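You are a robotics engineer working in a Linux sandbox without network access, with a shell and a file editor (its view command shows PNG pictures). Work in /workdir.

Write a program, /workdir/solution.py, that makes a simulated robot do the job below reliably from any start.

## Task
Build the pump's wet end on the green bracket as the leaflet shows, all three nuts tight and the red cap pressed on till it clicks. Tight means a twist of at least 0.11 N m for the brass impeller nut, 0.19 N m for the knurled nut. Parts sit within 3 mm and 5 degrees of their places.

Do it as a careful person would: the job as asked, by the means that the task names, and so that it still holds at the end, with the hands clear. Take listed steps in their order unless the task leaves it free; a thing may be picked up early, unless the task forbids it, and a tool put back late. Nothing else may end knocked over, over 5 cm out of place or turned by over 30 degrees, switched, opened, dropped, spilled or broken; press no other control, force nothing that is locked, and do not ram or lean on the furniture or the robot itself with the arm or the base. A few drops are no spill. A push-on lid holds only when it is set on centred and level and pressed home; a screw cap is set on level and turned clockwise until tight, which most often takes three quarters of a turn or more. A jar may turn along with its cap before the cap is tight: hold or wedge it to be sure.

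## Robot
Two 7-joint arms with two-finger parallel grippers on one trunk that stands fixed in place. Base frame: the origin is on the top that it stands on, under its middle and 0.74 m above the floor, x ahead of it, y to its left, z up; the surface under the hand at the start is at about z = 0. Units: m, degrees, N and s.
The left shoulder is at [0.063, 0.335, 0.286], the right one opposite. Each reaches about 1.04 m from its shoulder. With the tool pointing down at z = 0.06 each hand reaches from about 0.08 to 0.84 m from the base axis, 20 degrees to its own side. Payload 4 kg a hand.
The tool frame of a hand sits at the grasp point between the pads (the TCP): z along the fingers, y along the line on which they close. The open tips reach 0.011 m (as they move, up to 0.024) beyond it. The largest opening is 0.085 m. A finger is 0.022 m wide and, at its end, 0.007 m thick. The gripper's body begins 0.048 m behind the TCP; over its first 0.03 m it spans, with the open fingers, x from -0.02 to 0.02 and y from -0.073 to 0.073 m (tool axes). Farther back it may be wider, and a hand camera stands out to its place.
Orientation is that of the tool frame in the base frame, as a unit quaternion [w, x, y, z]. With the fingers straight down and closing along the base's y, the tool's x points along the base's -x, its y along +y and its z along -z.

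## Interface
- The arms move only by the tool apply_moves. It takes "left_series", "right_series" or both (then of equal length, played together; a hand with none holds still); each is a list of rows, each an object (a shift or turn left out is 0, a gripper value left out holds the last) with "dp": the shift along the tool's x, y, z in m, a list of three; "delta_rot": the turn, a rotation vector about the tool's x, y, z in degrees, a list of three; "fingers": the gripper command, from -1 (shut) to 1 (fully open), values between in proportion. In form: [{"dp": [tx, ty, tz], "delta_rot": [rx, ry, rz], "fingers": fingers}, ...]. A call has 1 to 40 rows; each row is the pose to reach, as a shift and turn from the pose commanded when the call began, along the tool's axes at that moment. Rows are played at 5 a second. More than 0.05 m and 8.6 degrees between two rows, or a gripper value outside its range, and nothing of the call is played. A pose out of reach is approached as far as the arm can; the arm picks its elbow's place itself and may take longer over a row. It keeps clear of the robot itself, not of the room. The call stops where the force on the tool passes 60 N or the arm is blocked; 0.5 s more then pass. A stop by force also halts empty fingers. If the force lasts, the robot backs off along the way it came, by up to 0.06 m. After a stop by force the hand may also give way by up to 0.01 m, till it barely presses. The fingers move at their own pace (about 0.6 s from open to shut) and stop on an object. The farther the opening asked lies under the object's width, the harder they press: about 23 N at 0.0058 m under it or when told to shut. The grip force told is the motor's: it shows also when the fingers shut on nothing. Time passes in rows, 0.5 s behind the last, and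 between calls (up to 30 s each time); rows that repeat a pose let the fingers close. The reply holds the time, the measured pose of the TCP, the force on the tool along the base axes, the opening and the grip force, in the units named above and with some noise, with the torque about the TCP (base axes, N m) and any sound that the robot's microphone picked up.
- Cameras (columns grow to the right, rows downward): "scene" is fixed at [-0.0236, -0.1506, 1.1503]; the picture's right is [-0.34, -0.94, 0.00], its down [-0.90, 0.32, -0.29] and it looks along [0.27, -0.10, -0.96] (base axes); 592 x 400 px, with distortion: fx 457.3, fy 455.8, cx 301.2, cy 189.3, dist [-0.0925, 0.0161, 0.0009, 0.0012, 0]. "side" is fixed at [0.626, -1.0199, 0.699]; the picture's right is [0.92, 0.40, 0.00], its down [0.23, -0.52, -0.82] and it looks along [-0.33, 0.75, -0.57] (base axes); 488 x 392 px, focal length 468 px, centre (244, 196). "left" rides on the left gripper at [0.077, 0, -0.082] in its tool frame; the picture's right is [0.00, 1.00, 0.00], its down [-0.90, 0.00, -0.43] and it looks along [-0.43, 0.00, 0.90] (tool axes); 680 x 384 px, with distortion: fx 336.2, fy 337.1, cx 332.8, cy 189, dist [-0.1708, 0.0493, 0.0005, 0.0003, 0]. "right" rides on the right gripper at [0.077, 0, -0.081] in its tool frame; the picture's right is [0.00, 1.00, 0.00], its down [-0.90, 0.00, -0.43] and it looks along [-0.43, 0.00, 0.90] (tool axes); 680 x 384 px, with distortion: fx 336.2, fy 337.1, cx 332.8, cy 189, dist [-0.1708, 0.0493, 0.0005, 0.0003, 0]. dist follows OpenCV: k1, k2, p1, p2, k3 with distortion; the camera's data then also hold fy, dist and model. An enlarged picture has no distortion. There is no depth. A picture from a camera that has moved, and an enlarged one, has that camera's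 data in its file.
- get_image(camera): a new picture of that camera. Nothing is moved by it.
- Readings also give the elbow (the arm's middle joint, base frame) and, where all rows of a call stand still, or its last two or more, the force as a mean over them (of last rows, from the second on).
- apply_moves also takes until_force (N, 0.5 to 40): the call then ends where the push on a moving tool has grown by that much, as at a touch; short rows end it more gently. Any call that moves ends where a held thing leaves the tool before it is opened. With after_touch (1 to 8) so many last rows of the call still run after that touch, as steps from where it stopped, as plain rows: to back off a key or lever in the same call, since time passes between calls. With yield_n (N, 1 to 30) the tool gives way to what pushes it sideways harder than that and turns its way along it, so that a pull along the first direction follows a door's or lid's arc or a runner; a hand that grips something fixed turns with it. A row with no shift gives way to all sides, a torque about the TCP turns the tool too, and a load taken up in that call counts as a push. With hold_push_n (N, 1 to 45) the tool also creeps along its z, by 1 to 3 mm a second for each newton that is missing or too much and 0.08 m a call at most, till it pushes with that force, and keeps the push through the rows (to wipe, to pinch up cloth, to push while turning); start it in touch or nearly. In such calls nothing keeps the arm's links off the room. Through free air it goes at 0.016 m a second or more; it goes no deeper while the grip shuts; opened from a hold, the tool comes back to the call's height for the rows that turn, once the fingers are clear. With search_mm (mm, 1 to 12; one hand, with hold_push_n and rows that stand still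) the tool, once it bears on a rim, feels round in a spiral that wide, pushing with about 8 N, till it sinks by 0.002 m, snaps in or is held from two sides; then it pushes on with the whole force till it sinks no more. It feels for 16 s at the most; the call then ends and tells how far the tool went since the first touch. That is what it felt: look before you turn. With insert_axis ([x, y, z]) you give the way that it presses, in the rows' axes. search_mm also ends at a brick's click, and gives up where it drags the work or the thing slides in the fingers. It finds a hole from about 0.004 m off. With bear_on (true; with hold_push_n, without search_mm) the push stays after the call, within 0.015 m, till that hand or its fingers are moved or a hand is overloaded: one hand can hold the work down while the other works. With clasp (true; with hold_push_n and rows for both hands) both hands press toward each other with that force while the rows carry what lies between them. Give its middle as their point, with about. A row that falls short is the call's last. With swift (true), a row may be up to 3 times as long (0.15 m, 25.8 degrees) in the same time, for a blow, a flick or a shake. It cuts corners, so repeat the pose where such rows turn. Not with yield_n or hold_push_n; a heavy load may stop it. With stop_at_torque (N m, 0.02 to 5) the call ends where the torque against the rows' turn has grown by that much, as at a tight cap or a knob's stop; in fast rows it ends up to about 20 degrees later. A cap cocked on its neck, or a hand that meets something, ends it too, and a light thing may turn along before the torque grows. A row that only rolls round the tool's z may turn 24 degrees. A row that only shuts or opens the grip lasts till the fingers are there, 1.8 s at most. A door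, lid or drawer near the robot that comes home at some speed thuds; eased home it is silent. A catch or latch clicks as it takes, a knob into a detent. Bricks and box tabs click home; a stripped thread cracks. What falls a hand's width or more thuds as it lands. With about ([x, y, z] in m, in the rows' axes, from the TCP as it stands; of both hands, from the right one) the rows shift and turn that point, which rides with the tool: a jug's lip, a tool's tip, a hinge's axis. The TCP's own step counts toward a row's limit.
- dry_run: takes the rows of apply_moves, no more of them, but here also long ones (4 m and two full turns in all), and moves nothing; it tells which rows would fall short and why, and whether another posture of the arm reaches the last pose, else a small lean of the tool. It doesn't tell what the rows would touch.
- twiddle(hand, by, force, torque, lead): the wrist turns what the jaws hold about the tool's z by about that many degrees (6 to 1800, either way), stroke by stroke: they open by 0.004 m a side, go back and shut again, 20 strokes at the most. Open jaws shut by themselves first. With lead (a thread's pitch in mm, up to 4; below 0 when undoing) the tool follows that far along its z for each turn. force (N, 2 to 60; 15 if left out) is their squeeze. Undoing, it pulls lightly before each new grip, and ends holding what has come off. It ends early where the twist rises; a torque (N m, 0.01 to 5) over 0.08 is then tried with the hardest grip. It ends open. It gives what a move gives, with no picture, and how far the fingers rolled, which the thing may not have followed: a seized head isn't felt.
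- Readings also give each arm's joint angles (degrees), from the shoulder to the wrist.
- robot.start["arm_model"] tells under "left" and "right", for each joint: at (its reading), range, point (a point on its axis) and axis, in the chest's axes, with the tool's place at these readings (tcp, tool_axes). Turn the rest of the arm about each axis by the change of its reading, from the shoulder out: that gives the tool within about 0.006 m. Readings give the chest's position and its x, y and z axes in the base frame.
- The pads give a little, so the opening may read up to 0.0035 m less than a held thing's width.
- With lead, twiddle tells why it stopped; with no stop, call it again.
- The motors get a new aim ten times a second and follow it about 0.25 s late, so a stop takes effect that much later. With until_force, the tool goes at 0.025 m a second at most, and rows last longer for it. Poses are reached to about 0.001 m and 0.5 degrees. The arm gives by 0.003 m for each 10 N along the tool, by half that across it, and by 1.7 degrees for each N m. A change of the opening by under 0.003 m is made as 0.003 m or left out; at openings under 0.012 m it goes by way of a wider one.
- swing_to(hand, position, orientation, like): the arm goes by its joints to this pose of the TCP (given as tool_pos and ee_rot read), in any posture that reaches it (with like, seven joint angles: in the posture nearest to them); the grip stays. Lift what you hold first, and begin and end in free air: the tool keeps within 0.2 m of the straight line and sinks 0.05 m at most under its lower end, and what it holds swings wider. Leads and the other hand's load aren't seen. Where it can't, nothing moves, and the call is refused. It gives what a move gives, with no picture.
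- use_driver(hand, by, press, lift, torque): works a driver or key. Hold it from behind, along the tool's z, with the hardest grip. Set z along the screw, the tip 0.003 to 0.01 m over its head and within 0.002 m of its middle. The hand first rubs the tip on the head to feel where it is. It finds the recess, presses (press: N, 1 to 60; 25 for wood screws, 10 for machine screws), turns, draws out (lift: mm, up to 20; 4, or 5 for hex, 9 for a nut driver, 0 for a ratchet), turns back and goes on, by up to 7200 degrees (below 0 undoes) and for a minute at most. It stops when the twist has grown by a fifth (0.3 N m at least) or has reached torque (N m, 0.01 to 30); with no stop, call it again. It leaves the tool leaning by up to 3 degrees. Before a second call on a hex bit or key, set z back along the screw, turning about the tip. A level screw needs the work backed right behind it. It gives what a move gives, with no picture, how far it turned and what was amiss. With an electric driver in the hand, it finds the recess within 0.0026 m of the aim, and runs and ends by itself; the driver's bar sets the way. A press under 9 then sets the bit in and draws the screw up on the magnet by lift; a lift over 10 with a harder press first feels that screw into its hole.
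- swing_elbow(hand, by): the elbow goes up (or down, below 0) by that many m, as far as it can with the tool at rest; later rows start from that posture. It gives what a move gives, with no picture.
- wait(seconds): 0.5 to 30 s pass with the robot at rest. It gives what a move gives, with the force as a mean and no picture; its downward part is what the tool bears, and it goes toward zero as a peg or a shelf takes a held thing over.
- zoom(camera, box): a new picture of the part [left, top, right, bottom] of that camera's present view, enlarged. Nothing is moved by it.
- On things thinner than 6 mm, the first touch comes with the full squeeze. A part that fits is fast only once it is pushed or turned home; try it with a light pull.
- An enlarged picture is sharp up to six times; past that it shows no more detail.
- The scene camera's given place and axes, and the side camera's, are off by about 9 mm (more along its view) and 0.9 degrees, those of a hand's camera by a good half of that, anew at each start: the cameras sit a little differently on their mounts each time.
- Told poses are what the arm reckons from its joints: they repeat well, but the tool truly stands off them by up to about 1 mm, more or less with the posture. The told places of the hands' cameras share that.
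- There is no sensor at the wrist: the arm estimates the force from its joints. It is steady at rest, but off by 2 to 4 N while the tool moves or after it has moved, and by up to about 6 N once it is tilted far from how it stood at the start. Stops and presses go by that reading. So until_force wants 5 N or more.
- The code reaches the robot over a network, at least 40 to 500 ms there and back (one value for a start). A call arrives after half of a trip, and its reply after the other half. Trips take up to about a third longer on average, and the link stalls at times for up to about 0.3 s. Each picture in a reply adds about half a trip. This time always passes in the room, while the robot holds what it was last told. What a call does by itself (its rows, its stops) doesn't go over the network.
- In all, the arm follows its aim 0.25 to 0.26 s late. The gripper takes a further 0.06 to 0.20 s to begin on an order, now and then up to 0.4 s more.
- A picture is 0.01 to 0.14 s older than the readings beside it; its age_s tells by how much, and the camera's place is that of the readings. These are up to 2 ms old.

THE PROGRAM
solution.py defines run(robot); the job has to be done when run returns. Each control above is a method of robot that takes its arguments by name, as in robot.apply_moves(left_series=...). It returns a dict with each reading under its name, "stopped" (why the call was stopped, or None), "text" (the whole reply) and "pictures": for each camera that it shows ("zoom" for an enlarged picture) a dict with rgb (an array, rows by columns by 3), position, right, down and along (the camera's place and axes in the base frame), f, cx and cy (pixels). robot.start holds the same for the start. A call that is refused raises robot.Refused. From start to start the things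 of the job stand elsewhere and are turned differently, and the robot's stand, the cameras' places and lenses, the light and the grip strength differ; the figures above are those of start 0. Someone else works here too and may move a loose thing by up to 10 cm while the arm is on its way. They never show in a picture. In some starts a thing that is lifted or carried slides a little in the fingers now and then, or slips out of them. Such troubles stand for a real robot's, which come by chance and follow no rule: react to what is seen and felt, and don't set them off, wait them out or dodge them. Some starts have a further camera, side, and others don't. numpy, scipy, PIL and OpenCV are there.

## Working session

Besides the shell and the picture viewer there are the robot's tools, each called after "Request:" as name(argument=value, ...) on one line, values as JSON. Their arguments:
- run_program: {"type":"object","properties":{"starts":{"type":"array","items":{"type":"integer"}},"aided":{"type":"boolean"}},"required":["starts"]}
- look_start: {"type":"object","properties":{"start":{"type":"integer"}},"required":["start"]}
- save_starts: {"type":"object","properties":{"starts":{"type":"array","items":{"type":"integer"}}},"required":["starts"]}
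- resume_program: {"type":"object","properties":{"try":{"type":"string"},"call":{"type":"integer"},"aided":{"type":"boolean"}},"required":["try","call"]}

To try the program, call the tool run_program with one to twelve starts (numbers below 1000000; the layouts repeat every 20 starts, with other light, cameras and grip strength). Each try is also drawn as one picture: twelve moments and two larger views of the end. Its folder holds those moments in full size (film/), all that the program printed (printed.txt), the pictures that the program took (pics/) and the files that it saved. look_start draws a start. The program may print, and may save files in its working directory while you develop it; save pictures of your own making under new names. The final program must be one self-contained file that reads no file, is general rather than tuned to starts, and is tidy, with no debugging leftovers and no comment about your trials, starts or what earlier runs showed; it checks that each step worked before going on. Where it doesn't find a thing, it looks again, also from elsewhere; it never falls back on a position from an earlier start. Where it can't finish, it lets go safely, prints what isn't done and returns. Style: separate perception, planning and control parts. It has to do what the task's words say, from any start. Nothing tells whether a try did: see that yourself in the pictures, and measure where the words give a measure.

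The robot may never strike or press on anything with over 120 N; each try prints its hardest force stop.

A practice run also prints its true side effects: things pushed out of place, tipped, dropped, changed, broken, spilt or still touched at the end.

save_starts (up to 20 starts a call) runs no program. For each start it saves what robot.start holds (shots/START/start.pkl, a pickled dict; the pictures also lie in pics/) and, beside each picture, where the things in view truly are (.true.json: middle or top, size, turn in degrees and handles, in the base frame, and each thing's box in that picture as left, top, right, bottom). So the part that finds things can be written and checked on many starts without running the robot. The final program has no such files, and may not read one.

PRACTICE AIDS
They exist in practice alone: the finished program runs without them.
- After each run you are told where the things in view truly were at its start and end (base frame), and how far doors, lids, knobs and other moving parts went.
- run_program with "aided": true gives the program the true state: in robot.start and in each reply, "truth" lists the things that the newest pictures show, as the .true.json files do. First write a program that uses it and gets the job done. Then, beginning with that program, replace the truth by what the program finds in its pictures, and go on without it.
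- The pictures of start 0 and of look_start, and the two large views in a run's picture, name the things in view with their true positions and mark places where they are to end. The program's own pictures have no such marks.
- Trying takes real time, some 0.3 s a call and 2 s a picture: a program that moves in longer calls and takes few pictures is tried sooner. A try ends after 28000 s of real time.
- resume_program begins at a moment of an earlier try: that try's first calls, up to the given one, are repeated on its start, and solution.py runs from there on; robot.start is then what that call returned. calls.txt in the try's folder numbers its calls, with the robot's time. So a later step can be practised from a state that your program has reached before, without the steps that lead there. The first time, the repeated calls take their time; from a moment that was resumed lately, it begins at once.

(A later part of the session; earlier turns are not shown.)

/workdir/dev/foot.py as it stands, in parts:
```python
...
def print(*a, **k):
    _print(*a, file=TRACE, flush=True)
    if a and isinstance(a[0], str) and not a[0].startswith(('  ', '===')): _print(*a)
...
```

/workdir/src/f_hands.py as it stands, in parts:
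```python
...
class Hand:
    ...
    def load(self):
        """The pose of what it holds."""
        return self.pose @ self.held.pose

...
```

```bash
cd /workdir; cat dev/dbg.py dev/foot.py dev/ov.py dev/ed.py dev/tr.sh dev/build.sh dev/truth.py
```

```text
# ---- dev only ----
import pickle, time, traceback
np.set_printoptions(legacy='1.25', suppress=True, precision=2, linewidth=200)
LOG = []
def overlay(view, shape, pose, im=None, col=(0, 0, 255)):
    if im is None:
        im = view.rgb[:, :, ::-1].copy()
        cs, _ = cv2.findContours(1 - view.clear, cv2.RETR_LIST, cv2.CHAIN_APPROX_SIMPLE); cv2.drawContours(im, cs, -1, (255, 128, 0), 1)
    if shape is not None:
        _, px, n = view.edges(shape, pose)
        for p in px: cv2.circle(im, (int(p[0] * 16), int(p[1] * 16)), 14, col, -1, cv2.LINE_AA, 4)
    return im
def short(h):
    r = h.link.readings; s = h.side
    return f"t={r['time']} p={h.pose.p*1e3} yaw={h.pose.yaw:.1f} F={r[s+'_force']} Tz={r[s+'_ft_torque'][2]} w={h.width} gf={r[s+'_grip_force']} q={np.round(r[s+'_joint angles']).astype(int).tolist()}"
def extra(reply):
    return {k: v for k, v in reply.items() if not k.startswith(('left_', 'right_', 'chest')) and k not in ('text', 'pictures', 'truth', 'time', 'arm_model') and v is not None}
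def pack(tag, view, **more):
    l = view.lens
    LOG.append(dict(tag=tag, rgb=view.rgb, focal=l.focal, centre=l.centre, bend=l.bend, camera=(view.camera.p, view.camera.R),
                    tool=(view.tool.p, view.tool.R) if view.tool else None, clear=np.packbits(view.clear), **more))
def save():
    pickle.dump(LOG, open('log.pkl', 'wb'))
import sys, os
VERBOSE = True
_call = Link.call
def call(self, name, **a):
    t = time.time()
    r = _call(self, name, **a); self.count = getattr(self, 'count', 0) + 1
    if name in ('zoom', 'get_image'): return r
    if name == 'dry_run':
        if 'short' in r['text']: print(f'  #{self.count} dry', r['text'][:200])
        return r
    s = a.get('hand') or [k for k in a if k.endswith('_series')][0][:-7]
    o = {k: (round(v, 2) if isinstance(v, float) else v) for k, v in a.items() if not k.endswith('_series') and k not in ('hand', 'position', 'orientation', 'like')}
    w, x, y, z = r[s+'_ee_rot']; P = Pose(r[s+'_tool_pos'], Rotation.from_quat([x, y, z, w]).as_matrix())
    e = {k: (v[:110] if isinstance(v, str) else v) for k, v in extra(r).items()}
    e.update({k: v for k, v in r.items() if 'out of reach' in k})
    e = {k: v for k, v in e.items() if 'joints allow' not in k}
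    print(f"  #{self.count} t={r['time']} {name[:5]} {s[0]} n={len(a.get(s+'_series', []))} {o or ''} p={(P.p*1e3).round(1).tolist()} yaw={wrap(P.yaw):.1f} F={r[s+'_force']} w={r[s+'_grip_width']*1e3:.1f} q={np.round(r[s+'_joint angles']).astype(int).tolist()} {e or ''}")
    return r
Link.call = call
def show(t): return 'None' if t is None else f"{t.kind.name} {(t.pose.p*1e3).round(1).tolist()} yaw={wrap(t.pose.yaw):.1f} tilt={min(t.pose.tilt,180-t.pose.tilt):.1f} s={t.score:.2f}"
def P2(p): return (p.p, p.R)
def wrapf(name, after):
    f = globals()[name]
    def g(*a, **k):
        r = f(*a, **k); after(r, *a, **k); return r
    globals()[name] = g
def a_rec(r, view, guesses, *a, **k):
    print('  recognise', [(g.kind.name[:5], round(g.score, 2)) for g in guesses[:2]], (guesses[0].pose.p[:2]*1e3).round().tolist(), '->', show(r))
    pack('rec', view, guesses=[(g.kind.name, P2(g.pose), g.score) for g in guesses], **(dict(kind=r.kind.name, pose=P2(r.pose), score=r.score) if r else {}))
wrapf('recognise', a_rec)
def a_held(r, view, thing):
    print('  held', show(r), 'was', (thing.pose.p*1e3).round(1).tolist(), round(wrap(thing.pose.yaw), 1)); pack('held', view, kind=r.kind.name, pose=P2(view.tool @ r.pose), score=r.score, before=P2(thing.pose))
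wrapf('fit_held', a_held)
def a_seat(r, view, kind, seat, others):
    print('  seated', show(r), 'off', ((r.pose.p-seat.p)*1e3).round(1).tolist()); pack('seated', view, kind=r.kind.name, pose=P2(r.pose), score=r.score, seat=P2(seat), others=[(o.kind.name, P2(o.pose)) for o in others])
wrapf('fit_seated', a_seat)
def a_cal(r, view, shape, near, span):
    print('  cal', show(r)); pack('cal', view, kind='bracket', pose=P2(r.pose), score=r.score, near=P2(near))
wrapf('fit_bracket_closely', a_cal)
def a_refit(r, view, shape, known):
    print('  refit', ((r.p-known.p)*1e3).round(2).tolist(), round(wrap(r.yaw-known.yaw), 2), round(match_score([view], shape, r), 2)); pack('refit', view, kind='bracket', pose=P2(r), known=P2(known))
wrapf('refit_bracket', a_refit)
wrapf('solve_mount', lambda r, *a: print('  mount', r[0].p*1e3, rotvec_of(r[0].R), 'bracket', r[1].p*1e3, round(wrap(r[1].yaw), 2), 'miss', round(r[2]*1e3, 2)))
def a_fb(r, views):
    print('  find_bracket', None if r is None else (r.p*1e3, round(wrap(r.yaw), 1)))
    for v in views: pack('fb', v)
wrapf('find_bracket', a_fb)
def a_leaf(r, views, near, span, turns):
    print('  leaflet', r[0].p*1e3, round(wrap(r[0].yaw), 1), round(r[1], 2))
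    if span > .1:
        for v in views: pack('leaf', v, near=P2(near))
wrapf('fit_leaflet', a_leaf)
_scan = Scout.scan
def scan(self, hand, views):
    for v in views: pack('scan', v, leaflet=P2(self.room.leaflet), bracket=P2(self.room.bracket))
    t = time.time(); _scan(self, hand, views)
    print('  scan', len(views), round(time.time()-t, 1), 's; missing', {k.name: self.missing(k) for k in PARTS if self.missing(k)})
Scout.scan = scan
_do = Job.do
def do(self, step):
    print(f'=== step {STEPS.index(step)} {step.kind.name} call {self.crew.link.count} real {time.time()-T0:.0f}')
    snapshot(self, STEPS.index(step))
    _do(self, step)
Job.do = do
def snapshot(job, i):
    r = job.room; th = lambda L: [(t.kind.name, P2(t.pose)) for t in L]
    pickle.dump(dict(i=i, count=job.crew.link.count, bracket=P2(r.bracket), leaflet=P2(r.leaflet), loose=th(r.loose), built=th(r.built), active=job.crew.active and job.crew.active.side,
        hands={s: dict(lens=h.lens.__dict__, told_mount=P2(h.told_mount), mount_error=P2(h.mount_error), bracket=h.bracket and P2(h.bracket), aim=P2(h.aim), opening=h.opening) for s, h in job.crew.hands.items()}), open(f'state{i}.pkl', 'wb'))
_run = run
T0 = time.time()
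RESUME = globals().get('RESUME')
_print = print
TRACE = open('trace.txt', 'w')
def print(*a, **k):
    _print(*a, file=TRACE, flush=True)
    if a and isinstance(a[0], str) and not a[0].startswith(('  ', '===')): _print(*a)
def resumed(robot):
    S = pickle.load(open(RESUME, 'rb')); K = {k.name: k for k in PARTS}
    pics = {c: robot.get_image(camera=c)['pictures'][c] for c in ('left', 'right', 'scene')}
    robot.start = {**robot.start, **robot.wait(seconds=0.5), 'pictures': pics}
    def prepare(job):
        r = job.room; r.bracket, r.leaflet = Pose(*S['bracket']), Pose(*S['leaflet']); job.crew.link.count = S['count'] + 4
        r.loose[:] = [Thing(K[n], Pose(*p)) for n, p in S['loose']]; r.built[:] = [Thing(K[n], Pose(*p)) for n, p in S['built']]
        for s, h in job.crew.hands.items():
            d = S['hands'][s]; h.told_mount, h.mount_error, h.aim, h.opening = Pose(*d['told_mount']), Pose(*d['mount_error']), Pose(*d['aim']), d['opening']
            h.bracket = d['bracket'] and Pose(*d['bracket'])
        job.crew.active = S['active'] and job.crew.hands[S['active']]
    Job.prepare = prepare
    do1 = Job.do
    Job.do = lambda self, step: do1(self, step) if STEPS.index(step) >= S['i'] else None
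def run(robot):
    global T0; T0 = time.time()
    try:
        if RESUME: resumed(robot)
        _run(robot)
    except Exception: _print(traceback.format_exc()[-900:]); print('  ' + traceback.format_exc())
    print('real', round(time.time()-T0), 'cpu', round(time.process_time())); save()
import glob,pickle,sys
src='\n\n'.join(open(f).read() for f in sorted(glob.glob('/workdir/src/[a-z]_*.py')))
exec(compile(src,'solution','exec'))
np.set_printoptions(legacy='1.25',suppress=True,precision=2,linewidth=170)
def overlay(view,shape,pose,im=None,col=(0,0,255),mask=True):
    if im is None:
        im=view.rgb[:,:,::-1].copy()
        if mask:
            cs,_=cv2.findContours(1-view.clear,cv2.RETR_LIST,cv2.CHAIN_APPROX_SIMPLE); cv2.drawContours(im,cs,-1,(255,128,0),1)
    if shape is not None:
        _,px,n=view.edges(shape,pose)
        for p in px: cv2.circle(im,(int(p[0]*16),int(p[1]*16)),14,col,-1,cv2.LINE_AA,4)
    return im
def sheet(I,name='tmp/a.png',cols=3,size=(680,384),crop=None):
    I=[cv2.resize(i,size,interpolation=cv2.INTER_AREA) if i.shape[1::-1]!=size else i for i in I]
    if crop: I=[i[:,crop[0]:crop[1]] for i in I]
    while len(I)%cols: I.append(np.zeros_like(I[0]))
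    cv2.imwrite('/workdir/'+name,np.vstack([np.hstack(I[i:i+cols]) for i in range(0,len(I),cols)]))
def unpack(e):
    v=View({'rgb':e['rgb'],'f':e['focal'][0],'fy':e['focal'][1],'cx':e['centre'][0]+.5,'cy':e['centre'][1]+.5,'dist':e['bend']},Pose(*e['camera']),Pose(*e['tool']) if e['tool'] else None)
    v.clear=np.unpackbits(e['clear'])[:v.clear.size].reshape(v.clear.shape).copy(); return v
def load(run):
    return pickle.load(open(glob.glob(f'/workdir/runs/{run:03d}_*/log.pkl')[0],'rb'))
KINDS={k.name:k for k in [*PARTS,BRACKET]}
def label(im,t):
    im=im.copy(); cv2.putText(im,t,(125,16),0,.5,(0,0,0),3); cv2.putText(im,t,(125,16),0,.5,(0,255,255),1); return im
def loadall(run):
    out=[]
    for f in sorted(glob.glob(f'/workdir/runs/{run:03d}_*/log.pkl')):
        for e in pickle.load(open(f,'rb')): e['start']=int(f.split('start')[1].split('/')[0]); out.append(e)
    return out
def crop(v,pose,kind,size=150,im=None):
    px=v.pixels(pose.out(kind.hull)); c=(px.min(0)+px.max(0))/2; h=(px.max(0)-px.min(0)).max()*.65
    M=np.array([[2*h/size,0,c[0]-h],[0,2*h/size,c[1]-h]])
    return cv2.warpAffine(v.rgb[:,:,::-1].copy() if im is None else im,M,(size,size),flags=cv2.INTER_LINEAR|cv2.WARP_INVERSE_MAP)
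def tag(im,t,y=12):
    cv2.putText(im,t,(2,y),0,.4,(0,0,0),3); cv2.putText(im,t,(2,y),0,.4,(0,255,255),1); return im
import glob
def _path(k): return k if '/' in k else glob.glob(f'/workdir/src/{k}_*.py')[0]
def sub(path, old, new, count=1):
    path=_path(path); s=open(path).read()
    assert old in s, (path, old[:70])
    open(path,'w').write(s.replace(old,new,count))
def cut(path, start, end, new):
    path=_path(path); s=open(path).read(); i=s.index(start); j=s.index(end,i) if end else len(s)
    open(path,'w').write(s[:i]+new+s[j:])
#!/bin/bash
# usage: tr.sh run_folder from_regex [lines]
sed -n "/$2/,\$p" /workdir/runs/$1/trace.txt | sed "s/ q=\[[^]]*\]//; s/'stopped in row [0-9]* ([a-z]* hand)'.*//; s/the force on the tool changed by as much as was asked.*/TOUCH/; s/'force': 15, //" | cut -c1-${4:-210} | head -${3:-60}
#!/bin/bash
# usage: build.sh [dev footer files...]
cd /workdir
python - "$@" <<'P'
import glob,sys
parts=[open(f).read().strip('\n') for f in sorted(glob.glob('src/[a-z]_*.py'))+sys.argv[1:]]
open('solution.py','w').write('\n\n\n'.join(parts)+'\n')
P
python -m py_compile solution.py && wc -l solution.py
import json,glob,numpy as np
def truth(s):
    T={}
    for f in glob.glob(f'/workdir/shots/{s}/pics/*.true.json'):
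        for t in json.load(open(f))['things']:
            T[(t['name'],tuple(t['centre']))]=t
    return [t for k,t in sorted(T.items())]
```

View /workdir/start0/pics/000_side.png

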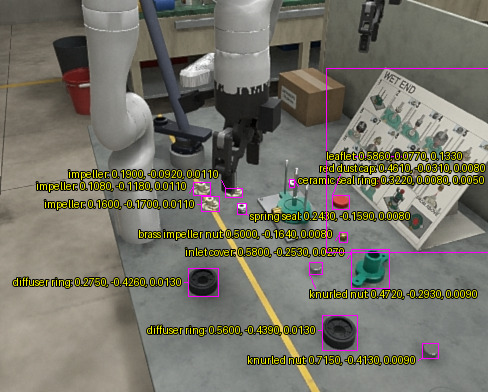

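```bash
cd /workdir; ls runs; ls runs/015_start12 | head -40; ls tmp | head -50; cat shots/0/pics/000_scene.true.json | head -c 2500
```

```text
002_start14
003_start14
004_start14
005_start14
006_start14
007_start3
008_start3
009_start3
010_start3
011_start20
011_start21
011_start22
011_start24
011_start25
011_start26
011_start27
011_start28
011_start29
011_start30
012_start6
013_start6
014_start6
015_start12
015_start9
calls.txt
film
film.png
log.pkl
pics
printed.txt
solution.py
state0.pkl
state1.pkl
state10.pkl
state11.pkl
state2.pkl
state3.pkl
state4.pkl
state5.pkl
state6.pkl
state7.pkl
state8.pkl
state9.pkl
trace.txt
a.png
b.png
c14.npy
c14b.npy
c14c.npy
m0.png
m12.png
m18.png
m6.png
res.py
truth3.py
truthall.py
{"time_s": 0.0, "things": [{"name": "ceramic seal ring", "centre": [0.322, 0.008, 0.005], "size": [0.026, 0.026, 0.009], "yaw": -22.0, "tilt": 0, "foot_top_z": [0.0, 0.009], "box": [189, 220, 200, 231]}, {"name": "spring seal", "centre": [0.243, -0.159, 0.008], "size": [0.024, 0.024, 0.016], "yaw": 63.0, "tilt": 0, "foot_top_z": [0.0, 0.017], "box": [260, 226, 270, 237]}, {"name": "steel seal chamber", "centre": [0.12, 0.189, 0.014], "size": [0.06, 0.06, 0.027], "yaw": 18.0, "tilt": 0, "foot_top_z": [0.0, 0.027], "box": [133, 311, 161, 337]}, {"name": "impeller", "centre": [0.108, -0.118, 0.011], "size": [0.044, 0.044, 0.022], "yaw": -21.0, "tilt": 0, "foot_top_z": [0.0, 0.022], "box": [259, 279, 276, 296]}, {"name": "impeller", "centre": [0.16, -0.17, 0.011], "size": [0.044, 0.044, 0.022], "yaw": 139.0, "tilt": 0, "foot_top_z": [0.0, 0.022], "box": [271, 253, 289, 270]}, {"name": "impeller", "centre": [0.19, -0.092, 0.011], "size": [0.044, 0.044, 0.022], "yaw": -131.0, "tilt": 0, "foot_top_z": [0.0, 0.022], "box": [239, 252, 256, 269]}, {"name": "diffuser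 ring", "centre": [0.275, -0.426, 0.013], "size": [0.06, 0.06, 0.025], "yaw": 15.0, "tilt": 0, "foot_top_z": [0.0, 0.025], "box": [346, 176, 369, 199]}, {"name": "diffuser ring", "centre": [0.56, -0.439, 0.013], "size": [0.06, 0.06, 0.025], "yaw": 135.0, "tilt": 0, "foot_top_z": [0.0, 0.025], "box": [314, 85, 336, 107]}, {"name": "inlet cover", "centre": [0.58, -0.253, 0.027], "size": [0.126, 0.06, 0.054], "yaw": 70.0, "tilt": 0, "foot_top_z": [0.0, 0.054], "box": [237, 97, 282, 122]}, {"name": "brass impeller nut", "centre": [0.5, -0.164, 0.008], "size": [0.016, 0.018, 0.016], "yaw": 28.0, "tilt": 0, "foot_top_z": [0.0, 0.017], "box": [234, 142, 241, 149]}, {"name": "knurled nut", "centre": [0.715, -0.413, 0.009], "size": [0.024, 0.025, 0.017], "yaw": -132.0, "tilt": 0, "foot_top_z": [0.0, 0.017], "box": [293, 50, 302, 60]}, {"name": "knurled nut", "centre": [0.472, -0.293, 0.009], "size": [0.024, 0.025, 0.017], "yaw": 126.0, "tilt": 0, "foot_top_z": [0.0, 0.017], "box": [281, 133, 290, 143]}, {"name": "red dust cap", "centre": [0.461, -0.031, 0.008], "size": [0.041, 0.041, 0.015], "yaw": 44.0, "tilt": 0, "foot_top_z": [0.0, 0.015], "box": [187, 165, 203, 180]}, {"name": "leaflet", "centre": [0.586, 0.077, 0.133], "size": [0.42, 0.193, 0.265], "yaw": -46.0, "tilt": 0, "foot_top_z": [0.0, 0.265], "box": [36, 20, 215, 227]}]}
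```

```bash
cd /workdir; dev/tr.sh 015_start12 '=== step 8' 150 230
```

```text
=== step 8 brass nut call 295 real 239
  #297 t=523.2 apply r n=27  p=[319.4, -153.2, 80.5] yaw=157.5 F=[-1.2, 0.2, 0.9] w=28.4 
  recognise [('brass', 0.74)] [320.0, -153.0] -> brass nut [319.1, -153.7, 0.2] yaw=36.9 tilt=0.0 s=0.70
  scan 1 0.3 s; missing {}
  #300 t=524.9 apply r n=3  p=[318.9, -154.1, 46.6] yaw=157.0 F=[-1.2, 1.6, 1.4] w=28.4 
  recognise [('brass', 0.7)] [319.0, -154.0] -> brass nut [318.9, -153.9, 0.0] yaw=36.9 tilt=0.0 s=0.51
  #302 t=526.6 apply r n=4 {'until_force': 8} p=[318.8, -153.9, 25.3] yaw=157.0 F=[-1.3, 1.2, 0.8] w=28.4 
  #303 t=527.6 apply r n=2  p=[318.8, -153.8, 25.5] yaw=157.0 F=[-1.2, 1.1, 0.7] w=28.4 
  recognise [('brass', 0.51)] [319.0, -154.0] -> brass nut [318.9, -153.6, -0.0] yaw=37.1 tilt=0.0 s=0.51
  #305 t=529.1 apply r n=2  p=[318.8, -153.8, 25.5] yaw=157.0 F=[-1.2, 1.3, 0.8] w=16.0 
  #306 t=530.1 apply r n=2  p=[318.5, -153.8, 80.9] yaw=157.0 F=[-0.8, 0.3, -1.2] w=16.0 
  #307 t=535.8 apply r n=25  p=[269.4, 50.0, 173.3] yaw=-100.0 F=[-1.1, -0.2, 0.2] w=16.0 
  held brass nut [0.6, -0.1, 25.6] yaw=119.9 tilt=0.2 s=0.51 was [0.0, 0.0, 25.5] 120.0
  refit [0.05, -0.5, 0.23] -0.05 0.81
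  #310 t=537.2 apply r n=3  p=[270.2, 49.3, 165.6] yaw=-100.0 F=[-2.0, -0.1, 1.5] w=16.0 
  #311 t=538.4 apply r n=3  p=[269.3, 48.7, 165.7] yaw=-100.1 F=[-0.7, 0.6, 1.3] w=16.0 
  #312 t=539.5 apply r n=3  p=[269.3, 48.7, 165.6] yaw=-100.1 F=[-0.7, 0.5, 1.5] w=16.0 
  #313 t=540.7 apply r n=3  p=[270.5, 49.1, 165.5] yaw=-99.6 F=[-1.3, 0.2, -0.7] w=16.0 
  #314 t=542.0 apply r n=5 {'until_force': 6} p=[269.7, 49.4, 158.3] yaw=-99.5 F=[-0.3, 0.1, 0.2] w=16.0 {'stopped': 'stopped in row 4 (right hand): TOUCH
  #315 t=604.0 twidd r n=0 {'by': 1440.0, 'torque': 0.14, 'lead': 1.25} p=[270.1, 49.9, 155.8] yaw=40.2 F=[-1.7, 1.1, 1.3] w=25.2 {'fingers rolled': 940.0, 'strokes': 6}
  #316 t=605.4 apply r n=3  p=[270.1, 49.9, 155.8] yaw=40.2 F=[-1.7, 1.0, 1.3] w=25.2 
  seated brass nut [269.7, 49.8, 129.5] yaw=-79.6 tilt=0.3 s=0.61 off [-0.1, 0.4, 4.5]
  #318 t=606.7 apply r n=3  p=[270.0, 49.9, 154.9] yaw=40.2 F=[-0.5, 1.1, 0.8] w=25.2 
  #319 t=677.1 twidd r n=0 {'by': 1440.0, 'torque': 0.14, 'lead': 1.25} p=[270.0, 50.1, 152.5] yaw=40.2 F=[-0.3, 1.3, 0.9] w=25.2 {'fingers rolled': 900.0, 'strokes': 6}
  #320 t=678.2 apply r n=3  p=[270.0, 50.1, 152.5] yaw=40.2 F=[-0.3, 1.2, 0.9] w=25.2 
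  seated brass nut [269.8, 49.9, 126.6] yaw=-79.8 tilt=0.3 s=0.60 off [0.0, 0.4, 1.6]
  #322 t=679.6 apply r n=3  p=[269.2, 49.6, 152.6] yaw=40.2 F=[-0.7, 1.7, -0.7] w=25.2 
  #323 t=716.5 twidd r n=0 {'by': 742.99, 'torque': 0.14, 'lead': 1.25} p=[269.9, 50.2, 151.1] yaw=162.2 F=[-2.2, 0.4, 0.5] w=25.2 {'stopped': 'the twist at the wrist rose to the torque asked for', 'fingers rolled': 296.0, 'stroke
  #324 t=717.7 apply r n=3  p=[269.9, 50.2, 151.1] yaw=162.2 F=[-2.2, 0.5, 0.6] w=25.2 
  seated brass nut [269.7, 50.0, 125.3] yaw=-76.6 tilt=0.5 s=0.62 off [-0.1, 0.5, 0.3]
  #326 t=719.0 apply r n=3  p=[269.9, 50.2, 151.1] yaw=162.2 F=[-2.1, 0.5, 0.5] w=25.2 
  #327 t=720.2 apply r n=3  p=[269.7, 48.8, 152.1] yaw=162.2 F=[-0.5, 1.1, -0.5] w=25.2 
  #328 t=731.7 twidd r n=0 {'by': 90.0, 'torque': 0.19, 'lead': 1.25} p=[270.0, 49.9, 152.3] yaw=156.5 F=[-1.4, 0.4, 0.6] w=25.2 {'stopped': 'the twist at the wrist rose to the torque asked for', 'fingers rolled': 2.0, 'strokes': 
  #329 t=733.3 apply r n=5  p=[270.1, 49.6, 181.8] yaw=156.5 F=[0.3, 0.3, -0.7] w=25.2 
  seated brass nut [269.7, 50.1, 125.1] yaw=-84.2 tilt=0.3 s=0.54 off [-0.0, 0.1, 0.3]
=== step 9 inlet cover call 330 real 337
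  #332 t=741.7 apply r n=36  p=[392.7, -189.4, 107.5] yaw=-90.2 F=[-0.9, 1.7, 0.2] w=46.0 
  recognise [('inlet', 0.85)] [393.0, -189.0] -> inlet cover [392.9, -189.7, -0.5] yaw=93.3 tilt=0.0 s=0.76
  recognise [('knurl', 0.4)] [228.0, -184.0] -> knurled nut [228.0, -184.1, -0.1] yaw=2.4 tilt=0.0 s=0.62
  recognise [('knurl', 0.34)] [396.0, -248.0] -> None
  scan 1 1.2 s; missing {}
  #337 t=743.8 apply r n=3  p=[392.2, -189.8, 81.5] yaw=-90.2 F=[-1.6, 0.7, 1.7] w=46.0 
  recognise [('inlet', 0.76)] [393.0, -190.0] -> inlet cover [392.8, -189.6, -0.4] yaw=93.3 tilt=0.0 s=0.78
  #339 t=746.1 apply r n=4 {'until_force': 8} p=[392.1, -189.6, 52.2] yaw=-90.2 F=[-1.9, 1.0, 1.3] w=46.0 
  #340 t=747.1 apply r n=2  p=[392.4, -189.6, 52.5] yaw=-90.2 F=[-1.8, 0.9, 1.3] w=46.0 
  recognise [('inlet', 0.78)] [393.0, -190.0] -> inlet cover [392.8, -189.8, -0.5] yaw=93.3 tilt=0.0 s=0.81
  #342 t=748.6 apply r n=2  p=[392.3, -189.7, 52.5] yaw=-90.2 F=[-1.9, 1.2, 1.1] w=34.0 
  #343 t=749.6 apply r n=2  p=[392.3, -189.8, 106.9] yaw=-90.2 F=[-1.5, 1.0, -2.4] w=34.0 
  #344 t=753.4 apply r n=16  p=[270.1, 50.1, 205.7] yaw=-93.4 F=[-2.0, 2.0, -2.2] w=34.0 
  held inlet cover [-0.2, 0.0, 52.7] yaw=176.4 tilt=0.2 s=0.75 was [-0.1, 0.0, 53.0] 176.5
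  refit [-0.09, -0.17, 0.23] -0.03 0.8
  #347 t=754.8 apply r n=3  p=[269.8, 49.9, 197.9] yaw=-93.4 F=[-2.2, 0.9, -1.6] w=34.0 
  #348 t=757.5 apply r n=6 {'until_force': 10} p=[269.5, 50.2, 154.4] yaw=-93.4 F=[-1.6, 2.3, 0.1] w=34.0 {'stopped': 'stopped in row 6 (right hand): TOUCH
  #349 t=758.7 apply r n=2  p=[269.5, 50.2, 154.5] yaw=-93.4 F=[-1.3, 1.8, 2.9] w=46.4 
  #350 t=760.2 apply r n=5  p=[269.5, 50.2, 184.4] yaw=-93.4 F=[-2.5, 2.5, -1.5] w=46.4 
  seated inlet cover [269.3, 50.0, 101.1] yaw=-89.6 tilt=0.2 s=0.66 off [-0.4, -0.0, -0.7]
=== step 10 knurled nut call 351 real 351
  #353 t=765.0 apply r n=16  p=[392.3, -138.0, 86.6] yaw=-119.9 F=[-1.8, 1.3, 0.7] w=36.4 
  recognise [('knurl', 0.31)] [392.0, -138.0] -> None
Trying the knurled nut again: it is no longer where it was.
  #355 t=766.3 apply r n=3  p=[391.7, -138.2, 199.7] yaw=-119.9 F=[-0.3, 0.9, -0.5] w=36.4 
  #356 t=769.0 apply r n=8  p=[243.3, 2.6, 420.1] yaw=-89.0 F=[-1.0, 0.6, 0.6] w=36.4 
  #357 t=775.7 swing r n=0  p=[7.9, -625.8, 500.3] yaw=79.8 F=[-0.5, 2.2, -0.8] w=36.4 
  #358 t=782.6 swing l n=0  p=[287.9, 25.1, 419.5] yaw=126.7 F=[-0.1, 0.1, 2.3] w=72.0 
  #360 t=786.2 apply l n=15  p=[229.4, -184.3, 87.1] yaw=105.2 F=[-1.2, -1.7, 2.4] w=36.8 
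  recognise [('knurl', 0.62)] [228.0, -184.0] -> knurled nut [228.7, -182.8, -0.2] yaw=2.3 tilt=0.0 s=0.69
  scan 1 0.3 s; missing {'knurled nut': 1}
  #363 t=788.1 apply l n=4  p=[230.3, -183.5, 46.7] yaw=105.2 F=[0.3, -0.6, 2.8] w=36.8 
  #364 t=789.3 apply l n=3  p=[228.4, -182.8, 47.0] yaw=105.2 F=[0.8, -1.0, 1.6] w=36.8 
  recognise [('knurl', 0.69)] [229.0, -183.0] -> knurled nut [228.7, -182.9, -0.1] yaw=2.1 tilt=0.0 s=0.64
  #366 t=790.8 apply l n=3 {'until_force': 8} p=[227.8, -182.1, 31.4] yaw=105.2 F=[-0.2, -1.3, 1.9] w=36.8 
  #367 t=791.8 apply l n=2  p=[227.8, -182.1, 31.6] yaw=105.2 F=[0.0, -1.3, 1.9] w=36.8 
  recognise [('knurl', 0.64)] [229.0, -183.0] -> knurled nut [228.8, -182.8, -0.1] yaw=5.0 tilt=0.0 s=0.50
  #369 t=793.1 apply l n=2  p=[227.8, -182.1, 31.7] yaw=105.2 F=[-0.1, -1.4, 2.0] w=24.4 
  #370 t=794.0 apply l n=2  p=[228.4, -181.9, 86.9] yaw=105.2 F=[0.7, -0.6, 1.1] w=24.4 
  #371 t=797.0 apply l n=12  p=[269.6, -0.0, 199.5] yaw=100.2 F=[1.1, -1.8, 0.5] w=24.0 
  #372 t=798.4 apply l n=4  p=[269.9, -0.3, 174.4] yaw=100.2 F=[0.7, -1.9, 1.2] w=24.0 
  held knurled nut [1.5, 0.5, 32.3] yaw=99.7 tilt=0.4 s=0.35 was [0.9, 0.0, 31.8] 100.2
  refit [0.33, -0.0, 0.12] 0.02 0.76
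  #375 t=799.8 apply l n=3  p=[270.4, 0.8, 167.1] yaw=100.2 F=[2.4, -1.7, 0.9] w=24.0 
  #376 t=801.0 apply l n=3  p=[270.8, 0.0, 165.9] yaw=99.7 F=[1.2, -1.3, 1.3] w=24.0 
  #377 t=802.6 apply l n=6 {'until_force': 6} p=[270.2, -0.3, 155.8] yaw=99.7 F=[-0.2, -1.7, 1.1] w=24.0 {'stopped': 'stopped in row 5 (left hand): TOUCH
  #378 t=865.2 twidd l n=0 {'by': 1440.0, 'torque': 0.24, 'lead': 1.0} p=[270.3, -2.7, 153.6] yaw=-100.7 F=[1.2, -1.7, 3.0] w=36.0 {'fingers rolled': 920.0, 'strokes': 6}
  #379 t=866.4 apply l n=3  p=[270.3, -2.7, 153.6] yaw=-100.7 F=[0.9, -1.9, 3.0] w=36.0 
  seated knurled nut [270.1, -1.9, 120.3] yaw=-81.1 tilt=1.1 s=0.44 off [-0.2, -0.2, 3.0]
  #381 t=867.7 apply l n=3  p=[269.9, -2.0, 151.8] yaw=-100.7 F=[0.9, -2.9, 3.9] w=36.0 
  #382 t=939.4 twidd l n=0 {'by': 1362.83, 'torque': 0.24, 'lead': 1.0} p=[270.6, -2.0, 150.6] yaw=-100.9 F=[-0.6, -3.3, 2.5] w=36.0 {'fingers rolled': 900.0, 'strokes': 6}
  #383 t=940.6 apply l n=3  p=[270.6, -2.0, 150.6] yaw=-100.9 F=[-0.6, -3.1, 2.4] w=36.0 
  seated knurled nut [270.2, -1.9, 118.0] yaw=-81.2 tilt=1.2 s=0.40 off [-0.2, -0.3, 0.7]
  #385 t=941.9 apply l n=3  p=[270.5, -2.0, 149.4] yaw=-100.9 F=[0.0, -2.5, 2.8] w=36.0 
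  #386 t=986.8 twidd l n=0 {'by': 533.24, 'torque': 0.24, 'lead': 1.0} p=[270.5, -1.5, 147.8] yaw=-94.5 F=[-0.2, -2.3, 3.2] w=36.0 {'fingers rolled': 533.0, 'strokes': 4}
  #387 t=988.0 apply l n=3  p=[270.5, -1.5, 147.8] yaw=-94.5 F=[-0.4, -2.4, 3.3] w=36.0 
  seated knurled nut [270.2, -1.9, 116.6] yaw=-89.2 tilt=1.2 s=0.41 off [-0.2, -0.2, -0.7]
  #389 t=989.3 apply l n=3  p=[270.5, -1.5, 147.8] yaw=-94.5 F=[-0.4, -2.4, 3.2] w=36.0 
  #390 t=1021.0 twidd l n=0 {'by': 360.0, 'torque': 0.24, 'lead': 1.0} p=[270.5, -1.2, 146.9] yaw=-94.4 F=[-0.7, -2.2, 1.6] w=36.0 {'fingers rolled': 360.0, 'strokes': 3}
  #391 t=1022.1 apply l n=3  p=[270.5, -1.2, 146.8] yaw=-94.4 F=[-0.6, -2.3, 1.7] w=36.0 
  seated knurled nut [270.1, -1.9, 115.6] yaw=-88.1 tilt=0.9 s=0.40 off [-0.3, -0.2, -1.7]
  #393 t=1023.4 apply l n=3  p=[270.6, -1.2, 146.8] yaw=-94.5 F=[-0.9, -2.7, 1.5] w=36.0 
  #394 t=1077.6 twidd l n=0 {'by': 360.0, 'torque': 0.24, 'lead': 1.0} p=[270.8, -1.7, 147.3] yaw=-93.1 F=[-1.1, -3.0, 1.8] w=56.0 {'fingers rolled': 360.0, 'strokes': 5}
  #395 t=1078.7 apply l n=3  p=[270.8, -1.7, 147.2] yaw=-93.1 F=[-1.1, -3.1, 1.7] w=56.0 
  seated knurled nut [270.2, -1.9, 114.6] yaw=-82.5 tilt=1.1 s=0.34 off [-0.1, -0.2, -2.7]
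  #397 t=1080.0 apply l n=3  p=[270.7, -1.7, 147.3] yaw=-93.1 F=[-1.5, -2.9, 1.5] w=56.0 
  #398 t=1135.0 twidd l n=0 {'by': 360.0, 'torque': 0.24, 'lead': 1.0} p=[270.4, -2.0, 147.5] yaw=52.6 F=[0.0, -1.4, 4.3] w=85.2 {'stopped': 'the twist at the wrist rose to the torque asked for', 'fingers rolled': 21.0, 'strokes':
  #399 t=1136.1 apply l n=3  p=[270.3, -2.0, 147.5] yaw=52.6 F=[0.0, -1.3, 4.3] w=85.2 
  seated knurled nut [270.4, -1.4, 114.7] yaw=-84.0 tilt=1.0 s=0.33 off [0.1, 0.3, -2.6]
  #401 t=1137.5 apply l n=3  p=[270.3, -2.0, 146.4] yaw=52.6 F=[0.0, -0.7, 4.2] w=85.2 
  #402 t=1149.6 twidd l n=0 {'by': 90.0, 'torque': 0.32, 'lead': 1.0} p=[270.2, -2.3, 146.3] yaw=49.9 F=[-0.4, -4.5, 1.8] w=36.4 {'stopped': 'the twist at the wrist rose to the torque asked for', 'fingers rolled': 1.0, 'strokes': 
  #403 t=1151.1 apply l n=5  p=[270.2, -2.2, 176.6] yaw=49.9 F=[0.5, -2.0, 1.2] w=36.4 
  seated knurled nut [270.1, -1.4, 115.3] yaw=-80.3 tilt=0.3 s=0.50 off [0.1, 0.3, -1.9]
=== step 11 knurled nut call 404 real 622
  #405 t=1156.0 apply l n=20  p=[220.3, 53.5, 300.0] yaw=155.0 F=[-1.2, -2.3, 0.9] w=85.2 
  recognise [('knurl', 0.57), ('diffu', 0.47)] [298.0, -306.0] -> knurled nut [297.5, -306.5, -0.4] yaw=2.5 tilt=0.0 s=0.67
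  scan 4 3.9 s; missing {}
  #412 t=1163.2 apply l n=15  p=[296.8, -306.7, 87.0] yaw=105.0 F=[0.4, -2.5, 1.7] w=36.4 
  recognise [('knurl', 0.67)] [297.0, -306.0] -> knurled nut [297.7, -305.0, -0.4] yaw=2.4 tilt=0.0 s=0.75
  scan 1 0.3 s; missing {}
  #415 t=1165.2 apply l n=4  p=[297.5, -304.6, 47.1] yaw=105.0 F=[1.0, -2.5, 2.5] w=36.4 
  recognise [('knurl', 0.75)] [298.0, -305.0] -> knurled nut [297.8, -304.8, -0.3] yaw=2.3 tilt=0.0 s=0.75
  #417 t=1166.7 apply l n=3 {'until_force': 8} p=[297.3, -304.8, 31.7] yaw=105.0 F=[0.2, -2.4, 2.6] w=36.4 
  #418 t=1167.6 apply l n=2  p=[297.4, -304.8, 32.0] yaw=105.0 F=[0.3, -2.3, 2.6] w=36.4 
  recognise [('knurl', 0.75)] [298.0, -305.0] -> knurled nut [297.6, -305.0, -0.4] yaw=2.1 tilt=0.0 s=0.80
  #420 t=1168.9 apply l n=2  p=[297.4, -304.8, 31.8] yaw=105.0 F=[0.4, -2.3, 2.6] w=24.0 
  #421 t=1169.9 apply l n=2  p=[297.7, -304.4, 87.9] yaw=105.0 F=[0.1, -1.1, 0.0] w=24.0 
  #422 t=1174.5 apply l n=19  p=[270.2, 102.7, 199.8] yaw=100.1 F=[-0.3, -3.4, 2.4] w=24.0 
  #423 t=1175.8 apply l n=4  p=[270.8, 102.8, 174.4] yaw=100.1 F=[-2.4, -2.0, 1.0] w=24.0 
  held knurled nut [0.7, 0.4, 32.2] yaw=102.8 tilt=0.3 s=0.71 was [0.1, 0.0, 32.2] 102.8
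  refit [0.03, 0.08, 0.12] 0.04 0.78
  #426 t=1177.2 apply l n=3  p=[270.4, 103.4, 166.8] yaw=100.1 F=[-0.1, -2.6, 0.6] w=24.0 
  #427 t=1178.3 apply l n=6 {'until_force': 6} p=[270.6, 103.2, 163.7] yaw=100.1 F=[-0.7, -2.7, 1.0] w=24.0 {'stopped': 'stopped in row 3 (left hand): TOUCH
  #428 t=1227.6 twidd l n=0 {'by': 1440.0, 'torque': 0.24, 'lead': 1.0} p=[270.2, 103.7, 167.3] yaw=69.8 F=[-1.2, 0.6, 2.0] w=0.0 {'stopped': 'the grip shut on nothing', 'heard': 'thud', 'fingers rolled': 570.0, 'strokes': 4}
  #429 t=1228.8 apply l n=3  p=[270.2, 103.7, 167.3] yaw=69.8 F=[-1.2, 0.7, 1.8] w=0.0 
  seated knurled nut [269.9, 102.3, 111.9] yaw=-88.8 tilt=0.3 s=0.16 off [-0.1, -0.1, -5.4]
  #431 t=1230.1 apply l n=3  p=[270.3, 102.4, 155.2] yaw=69.8 F=[-2.4, 3.3, 35.0] w=0.0 
  #432 t=1232.2 twidd l n=0 {'by': 360.0, 'torque': 0.24, 'lead': 1.0} p=[269.4, 103.8, 155.9] yaw=69.8 F=[0.4, -3.4, 1.9] w=0.0 {'stopped': 'the jaws are shut, and hold nothing', 'fingers rolled': 0.0, 'strokes': 0}
  #433 t=1233.3 apply l n=3  p=[269.5, 103.7, 155.9] yaw=69.8 F=[0.4, -3.1, 1.9] w=0.0 
  seated knurled nut [270.0, 102.4, 117.5] yaw=-79.9 tilt=0.0 s=0.04 off [0.0, 0.0, 0.2]
  #435 t=1234.7 apply l n=3  p=[269.8, 103.4, 155.5] yaw=69.8 F=[-0.6, 2.8, 18.8] w=0.0 
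  #436 t=1235.8 apply l n=3  p=[269.8, 103.8, 155.0] yaw=69.8 F=[-3.5, 6.5, 35.7] w=0.0 
  #437 t=1237.0 apply l n=3  p=[269.8, 103.9, 154.7] yaw=69.9 F=[-5.4, 12.6, 50.4] w=0.0 
  #438 t=1237.9 apply l n=3  p=[269.8, 103.7, 155.6] yaw=69.9 F=[-1.4, -2.6, 8.3] w=0.0 {'stopped': 'stopped in row 2 (left hand): the force on the tool passed its limit at 67 N (the readings are from after the ', 'stops so far': 
Trying the knurled nut again: stopped in row 2 (left hand): the force on the tool passed its limit at 67 N (the readings are from after the stop); the commanded pose is now the measured one.
  #439 t=1238.8 apply l n=2  p=[269.9, 104.3, 198.4] yaw=70.0 F=[-2.0, -1.7, 0.3] w=0.0 {'stops so far': '1, the hardest at 67 N'}
  #440 t=1240.7 apply l n=6  p=[288.9, 27.0, 419.6] yaw=64.2 F=[-0.3, -3.1, 1.0] w=85.2 {'stops so far': '1, the hardest at 67 N'}
  #441 t=1244.3 swing l n=0  p=[288.5, 25.5, 419.8] yaw=63.8 F=[0.4, -1.8, 0.1] w=85.2 {'stops so far': '1, the hardest at 67 N'}
  #442 t=1248.8 apply l n=20  p=[286.6, 103.9, 300.1] yaw=170.1 F=[-0.2, -2.9, 1.6] w=85.2 {'stops so far': '1, the hardest at 67 N'}
  recognise [('knurl', 0.45), ('knurl', 0.37)] [376.0, 74.0] -> None
  scan 4 2.9 s; missing {'knurled nut': 1}
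  #448 t=1254.8 apply l n=14  p=[142.9, 20.2, 299.1] yaw=105.2 F=[-0.6, -2.1, 0.1] w=85.2 {'stops so far': '1, the hardest at 67 N'}
  recognise [('knurl', 0.36), ('knurl', 0.35)] [374.0, 69.0] -> None
  recognise [('knurl', 0.35), ('knurl', 0.32)] [36.0, 31.0] -> knurled nut [35.0, 30.9, -0.0] yaw=7.5 tilt=0.0 s=0.29
```

```bash
cd /workdir; cut -c1-260 runs/015_start9/trace.txt | head -50; python - <<'P'
import pickle,numpy as np
np.set_printoptions(legacy='1.25',suppress=True,precision=3)
s=pickle.load(open('shots/0/start.pkl','rb'))
for k,v in s['arm_model']['left'].items(): print(k,np.array(v))
print(s.keys())
P
cat dev/p5.py | head -60
```

```text
  find_bracket (array([371.05, 129.44,   0.  ]), -134.9)
  leaflet [ 590.56 -110.69    0.  ] -137.9 0.5
  leaflet [ 592.79 -108.68    0.  ] -136.9 0.55
  #5 t=4.0 apply l n=6  p=[379.3, 124.1, 419.7] yaw=-3.0 F=[-1.0, -0.5, -0.2] w=85.2 q=[157, -19, 103, 77, 19, 98, 132] 
  #6 t=10.3 swing l n=0  p=[379.7, 123.8, 419.6] yaw=-3.0 F=[-1.2, -1.4, -0.3] w=85.2 q=[33, 9, 0, 76, 0, 95, 150] 
  #7 t=19.4 swing l n=0  p=[-90.5, 589.9, 500.2] yaw=-60.0 F=[0.6, -1.4, 0.2] w=85.2 q=[-94, 0, 26, 71, 0, 109, 0] 
  #8 t=21.3 apply r n=6  p=[272.7, -15.1, 419.9] yaw=25.8 F=[2.0, 2.2, 0.7] w=85.2 q=[19, 14, -49, 74, 11, 96, 139] 
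  #9 t=29.2 swing r n=0  p=[341.9, -227.4, 499.5] yaw=-160.0 F=[-0.7, 4.0, 1.6] w=85.2 q=[8, 1, -12, 70, 0, 109, 0] 
  #10 t=35.7 swing l n=0  p=[379.3, 123.5, 419.9] yaw=147.1 F=[0.3, 0.1, -0.9] w=85.2 q=[32, 9, -1, 76, 0, 95, 0] 
  #11 t=38.1 apply l n=9  p=[346.8, 145.2, 252.4] yaw=147.1 F=[-0.7, -2.2, 0.9] w=85.2 q=[30, -2, -3, 121, 0, 46, 0] 
  cal bracket [362.5, 129.4, 0.2] yaw=-135.0 tilt=0.1 s=0.70
  #13 t=42.4 apply l n=15  p=[353.9, 75.2, 246.3] yaw=81.4 F=[-0.4, -1.5, -1.2] w=85.2 q=[38, 19, -12, 96, 12, 72, 44] 
  cal bracket [368.7, 133.1, 3.2] yaw=-135.1 tilt=0.2 s=0.67
  #15 t=48.2 apply l n=23  p=[415.5, 163.4, 246.3] yaw=-147.6 F=[0.6, -1.1, 0.4] w=85.2 q=[31, 19, 17, 96, -13, 72, -42] 
  cal bracket [364.3, 122.5, 3.3] yaw=-135.0 tilt=0.0 s=0.78
  #17 t=52.1 apply l n=14  p=[448.4, 65.8, 224.8] yaw=145.6 F=[0.7, -0.9, 0.5] w=85.2 q=[36, 45, 3, 60, -1, 101, 1] 
  cal bracket [363.7, 128.6, 3.9] yaw=-135.0 tilt=0.1 s=0.62
  mount [-1.7  -7.11 -1.21] [-0.07  0.07 -0.02] bracket [368.83 126.88   0.04] -134.96 miss 0.23
  #19 t=55.7 apply l n=16  p=[499.5, -74.6, 377.7] yaw=-152.9 F=[0.0, -0.7, -0.3] w=85.2 q=[59, 39, 21, 41, 3, 96, -69] {'left hand out of reach, approached as far as the arm can': 'row 12 (row 12: the arm would meet the other arm; short by 0.016 m and 5.0 deg
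Stopping: the arm fell short.
  #20 t=56.6 apply l n=1  p=[499.4, -74.2, 396.9] yaw=-153.0 F=[-0.4, -1.1, -1.0] w=85.2 q=[58, 40, 21, 36, 3, 100, -68] 
  #21 t=58.5 apply l n=6  p=[378.1, 122.0, 420.5] yaw=-143.8 F=[1.0, -1.9, 1.3] w=85.2 q=[50, 9, 21, 76, -3, 95, -65] 
Not done: ceramic seal ring, spring seal, seal chamber, impeller, diffuser ring, impeller, diffuser ring, impeller, brass nut, inlet cover, knurled nut, knurled nut, red cap.
real 20 cpu 4
at [ 30.62  25.43  -9.26  58.65   3.96  96.1  141.42]
range [[-175.  175.]
 [-126.  126.]
 [-175.  175.]
 [   2.  145.]
 [-175.  175.]
 [-117.  117.]
 [-175.  175.]]
point [[ 0.06   0.33  -0.128]
 [ 0.063  0.335  0.   ]
 [ 0.144  0.294  0.19 ]
 [ 0.217  0.243  0.381]
 [ 0.376  0.109  0.403]
 [ 0.458  0.043  0.415]
 [ 0.458  0.043  0.247]]
axis [[ 0.     0.    -1.   ]
 [ 0.509  0.861  0.   ]
 [ 0.369 -0.219  0.903]
 [ 0.628  0.775 -0.069]
 [ 0.777 -0.62   0.108]
 [ 0.624  0.782 -0.   ]
 [ 0.001 -0.001 -1.   ]]
slides [False False False False False False False]
tcp [0.458 0.043 0.105]
tool_axes [[-1.    -0.    -0.001]
 [-0.     1.    -0.001]
 [ 0.001 -0.001 -1.   ]]
dict_keys(['stopped', 'text', 'time', 'left_tool_pos', 'left_ee_rot', 'left_force', 'left_ft_torque', 'left_grip_width', 'left_grip_force', 'left_joint angles', 'left_elbow', 'right_tool_pos', 'right_ee_rot', 'right_force', 'right_ft_torque', 'right_grip_width', 'right_grip_force', 'right_joint angles', 'right_elbow', 'chest position', 'chest axes', 'pictures', 'arm_model'])
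def travel(h, room, goal, rest=3):
    r = plan_route(h.arm, room, h.aim, goal, hand_points(int(h.opening*1000) if h.held is None else int(h.width*1000)) if h.held is None else np.vstack([hand_points(int(h.width*1000)), h.held.pose.out(h.held.kind.shape.points)]))
    assert r is not None, 'no route'
    s = h.follow(r, rest)
    if s: print('  STOP', s)
    q = np.array(h.reading('joint angles'))
    if abs(q[2]) > 25:
        print('  elbow', short(h)); rep = h.link.call('swing_elbow', hand=h.side, by=0.3); print('  ->', short(h), extra(rep))
def eye_pose(h, point, yaw, lean, dist, off=(0, 0)):
    cam = Pose.tool([0, 0, 0], yaw, lean) @ h.mount
    return Pose.tool(point - cam.out([off[0], off[1], dist]), yaw, lean)
def calibrate(h, room):
    b = room.bracket; az = heading(b.p - h.arm.shoulder); S = []
    for rel, lean in ((180, 0), (120, -15), (240, -15), (200, -30)):
        travel(h, room, eye_pose(h, b.out([0, 0, .06]), az + rel, lean, 0.29, (0, -0.03)), 4)
        v = h.look(b.out(box_points((-.075, -.06, 0), (.075, .06, .14))))
        p = best_of([v], BRACKET.shape, b, shift_grid(.015, .001), (-2, 0, 2), .001)
        p = refine([v], BRACKET.shape, p, [3, 3, 3, 1.5, 1.5, 2], (2, 1.2, .6, .4))
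        print('cal', p.p*1e3, round(p.yaw, 1), round(p.tilt, 2), round(match_score([v], BRACKET.shape, p), 2), short(h)); pack('cal', v, pose=(p.p, p.R))
        S.append((v.camera, v.camera.inverse() @ p))
    h.mount_error, h.bracket, res = solve_mount(S, b)
    print('mount', h.mount_error.p*1e3, rotvec_of(h.mount_error.R), h.bracket.p*1e3, h.bracket.yaw, res*1e3)
    room.bracket = h.bracket
def pick(h, room, thing, yaw):
    k = thing.kind
    h.opening = k.grip_width + .012
    g = lambda t, yaw: Pose.tool(t.pose.p*[1,1,0] + UP*(k.grip_level + tip_reach(k.grip_width)), yaw)
    travel(h, room, g(thing, yaw).shifted(UP*.06), 4)
    v = h.look(thing.pose.out(box_points((-k.radius-.005,)*2+(0,), (k.radius+.005,)*2+(k.height,))))
    t = fit_standing([v], k, thing.pose); pack('pre '+k.name, v, pose=(t.pose.p, t.pose.R))
    print(k.name, 'seen', (t.pose.p-thing.pose.p)*1e3, round(t.pose.yaw, 1), round(t.score, 2))
    if k is BRASS_NUT: yaw = yaw + wrap(t.pose.yaw - yaw, 60)
    G = g(t, yaw); h.move(G.shifted(UP*.03)); s = h.move(G, rest=2, until_force=8, step=.01); print(' down', s, short(h), (h.pose.p-G.p)*1e3)
    h.set_opening(0); print(' grip', short(h))
    room.loose.remove(thing)
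    h.held = Thing(k, h.pose.inverse() @ t.pose)
    h.move(G.shifted(UP*.06))
def inspect(h, tag):
    k = h.held.kind; P = h.pose @ h.held.pose
    v = h.look(P.out(box_points((-k.radius-.004,)*2+(0,), (k.radius+.004,)*2+(k.height,))))
    p = best_of([v], k.shape, P, shift_grid(.003, .0004))
    p = refine([v], k.shape, p, [2, 2, 1, 2, 2, 3 if k.period else 0]); pack(tag+k.name, v, pose=(p.p, p.R))
    H = v.tool.inverse() @ p
    print(' held', H.p*1e3, 'was', h.held.pose.p*1e3, 'tilt', round(p.tilt, 1), 'yaw', round(p.yaw, 1), round(P.yaw, 1), round(match_score([v], k.shape, p), 2))
    h.held.pose = H
def rebracket(h):
    b = h.bracket
    v = h.look(b.out(box_points((-.07, -.05, 0), (.07, .05, .14))))
    v.cover((h.pose @ h.held.pose).out(h.held.kind.shape.points))
    p = refine([v], BRACKET.shape, b, [1, 1, .5, .2, .2, .3]); pack('hover', v, pose=(p.p, p.R))
    print(' bracket', (p.out([0, 0, .13]) - b.out([0, 0, .13]))*1e3, round(match_score([v], BRACKET.shape, p), 2))
    return Pose.upright(p.out([0, 0, .13]) - UP*.13, p.yaw)
def over(h, seat, yaw_pref):
    k = h.held.kind
    T = Pose.tool([0, 0, 0], yaw_pref)
    if k.period >= 60 and k is not BRASS_NUT:
        T = Pose.tool([0, 0, 0], yaw_pref + wrap(seat.yaw - (T @ h.held.pose).yaw, k.period))
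    return T.shifted(seat.p - (T @ h.held.pose).p)
def look_stack(h, room, tag, z):
    b = h.bracket; az = heading(b.p - h.arm.shoulder)
```

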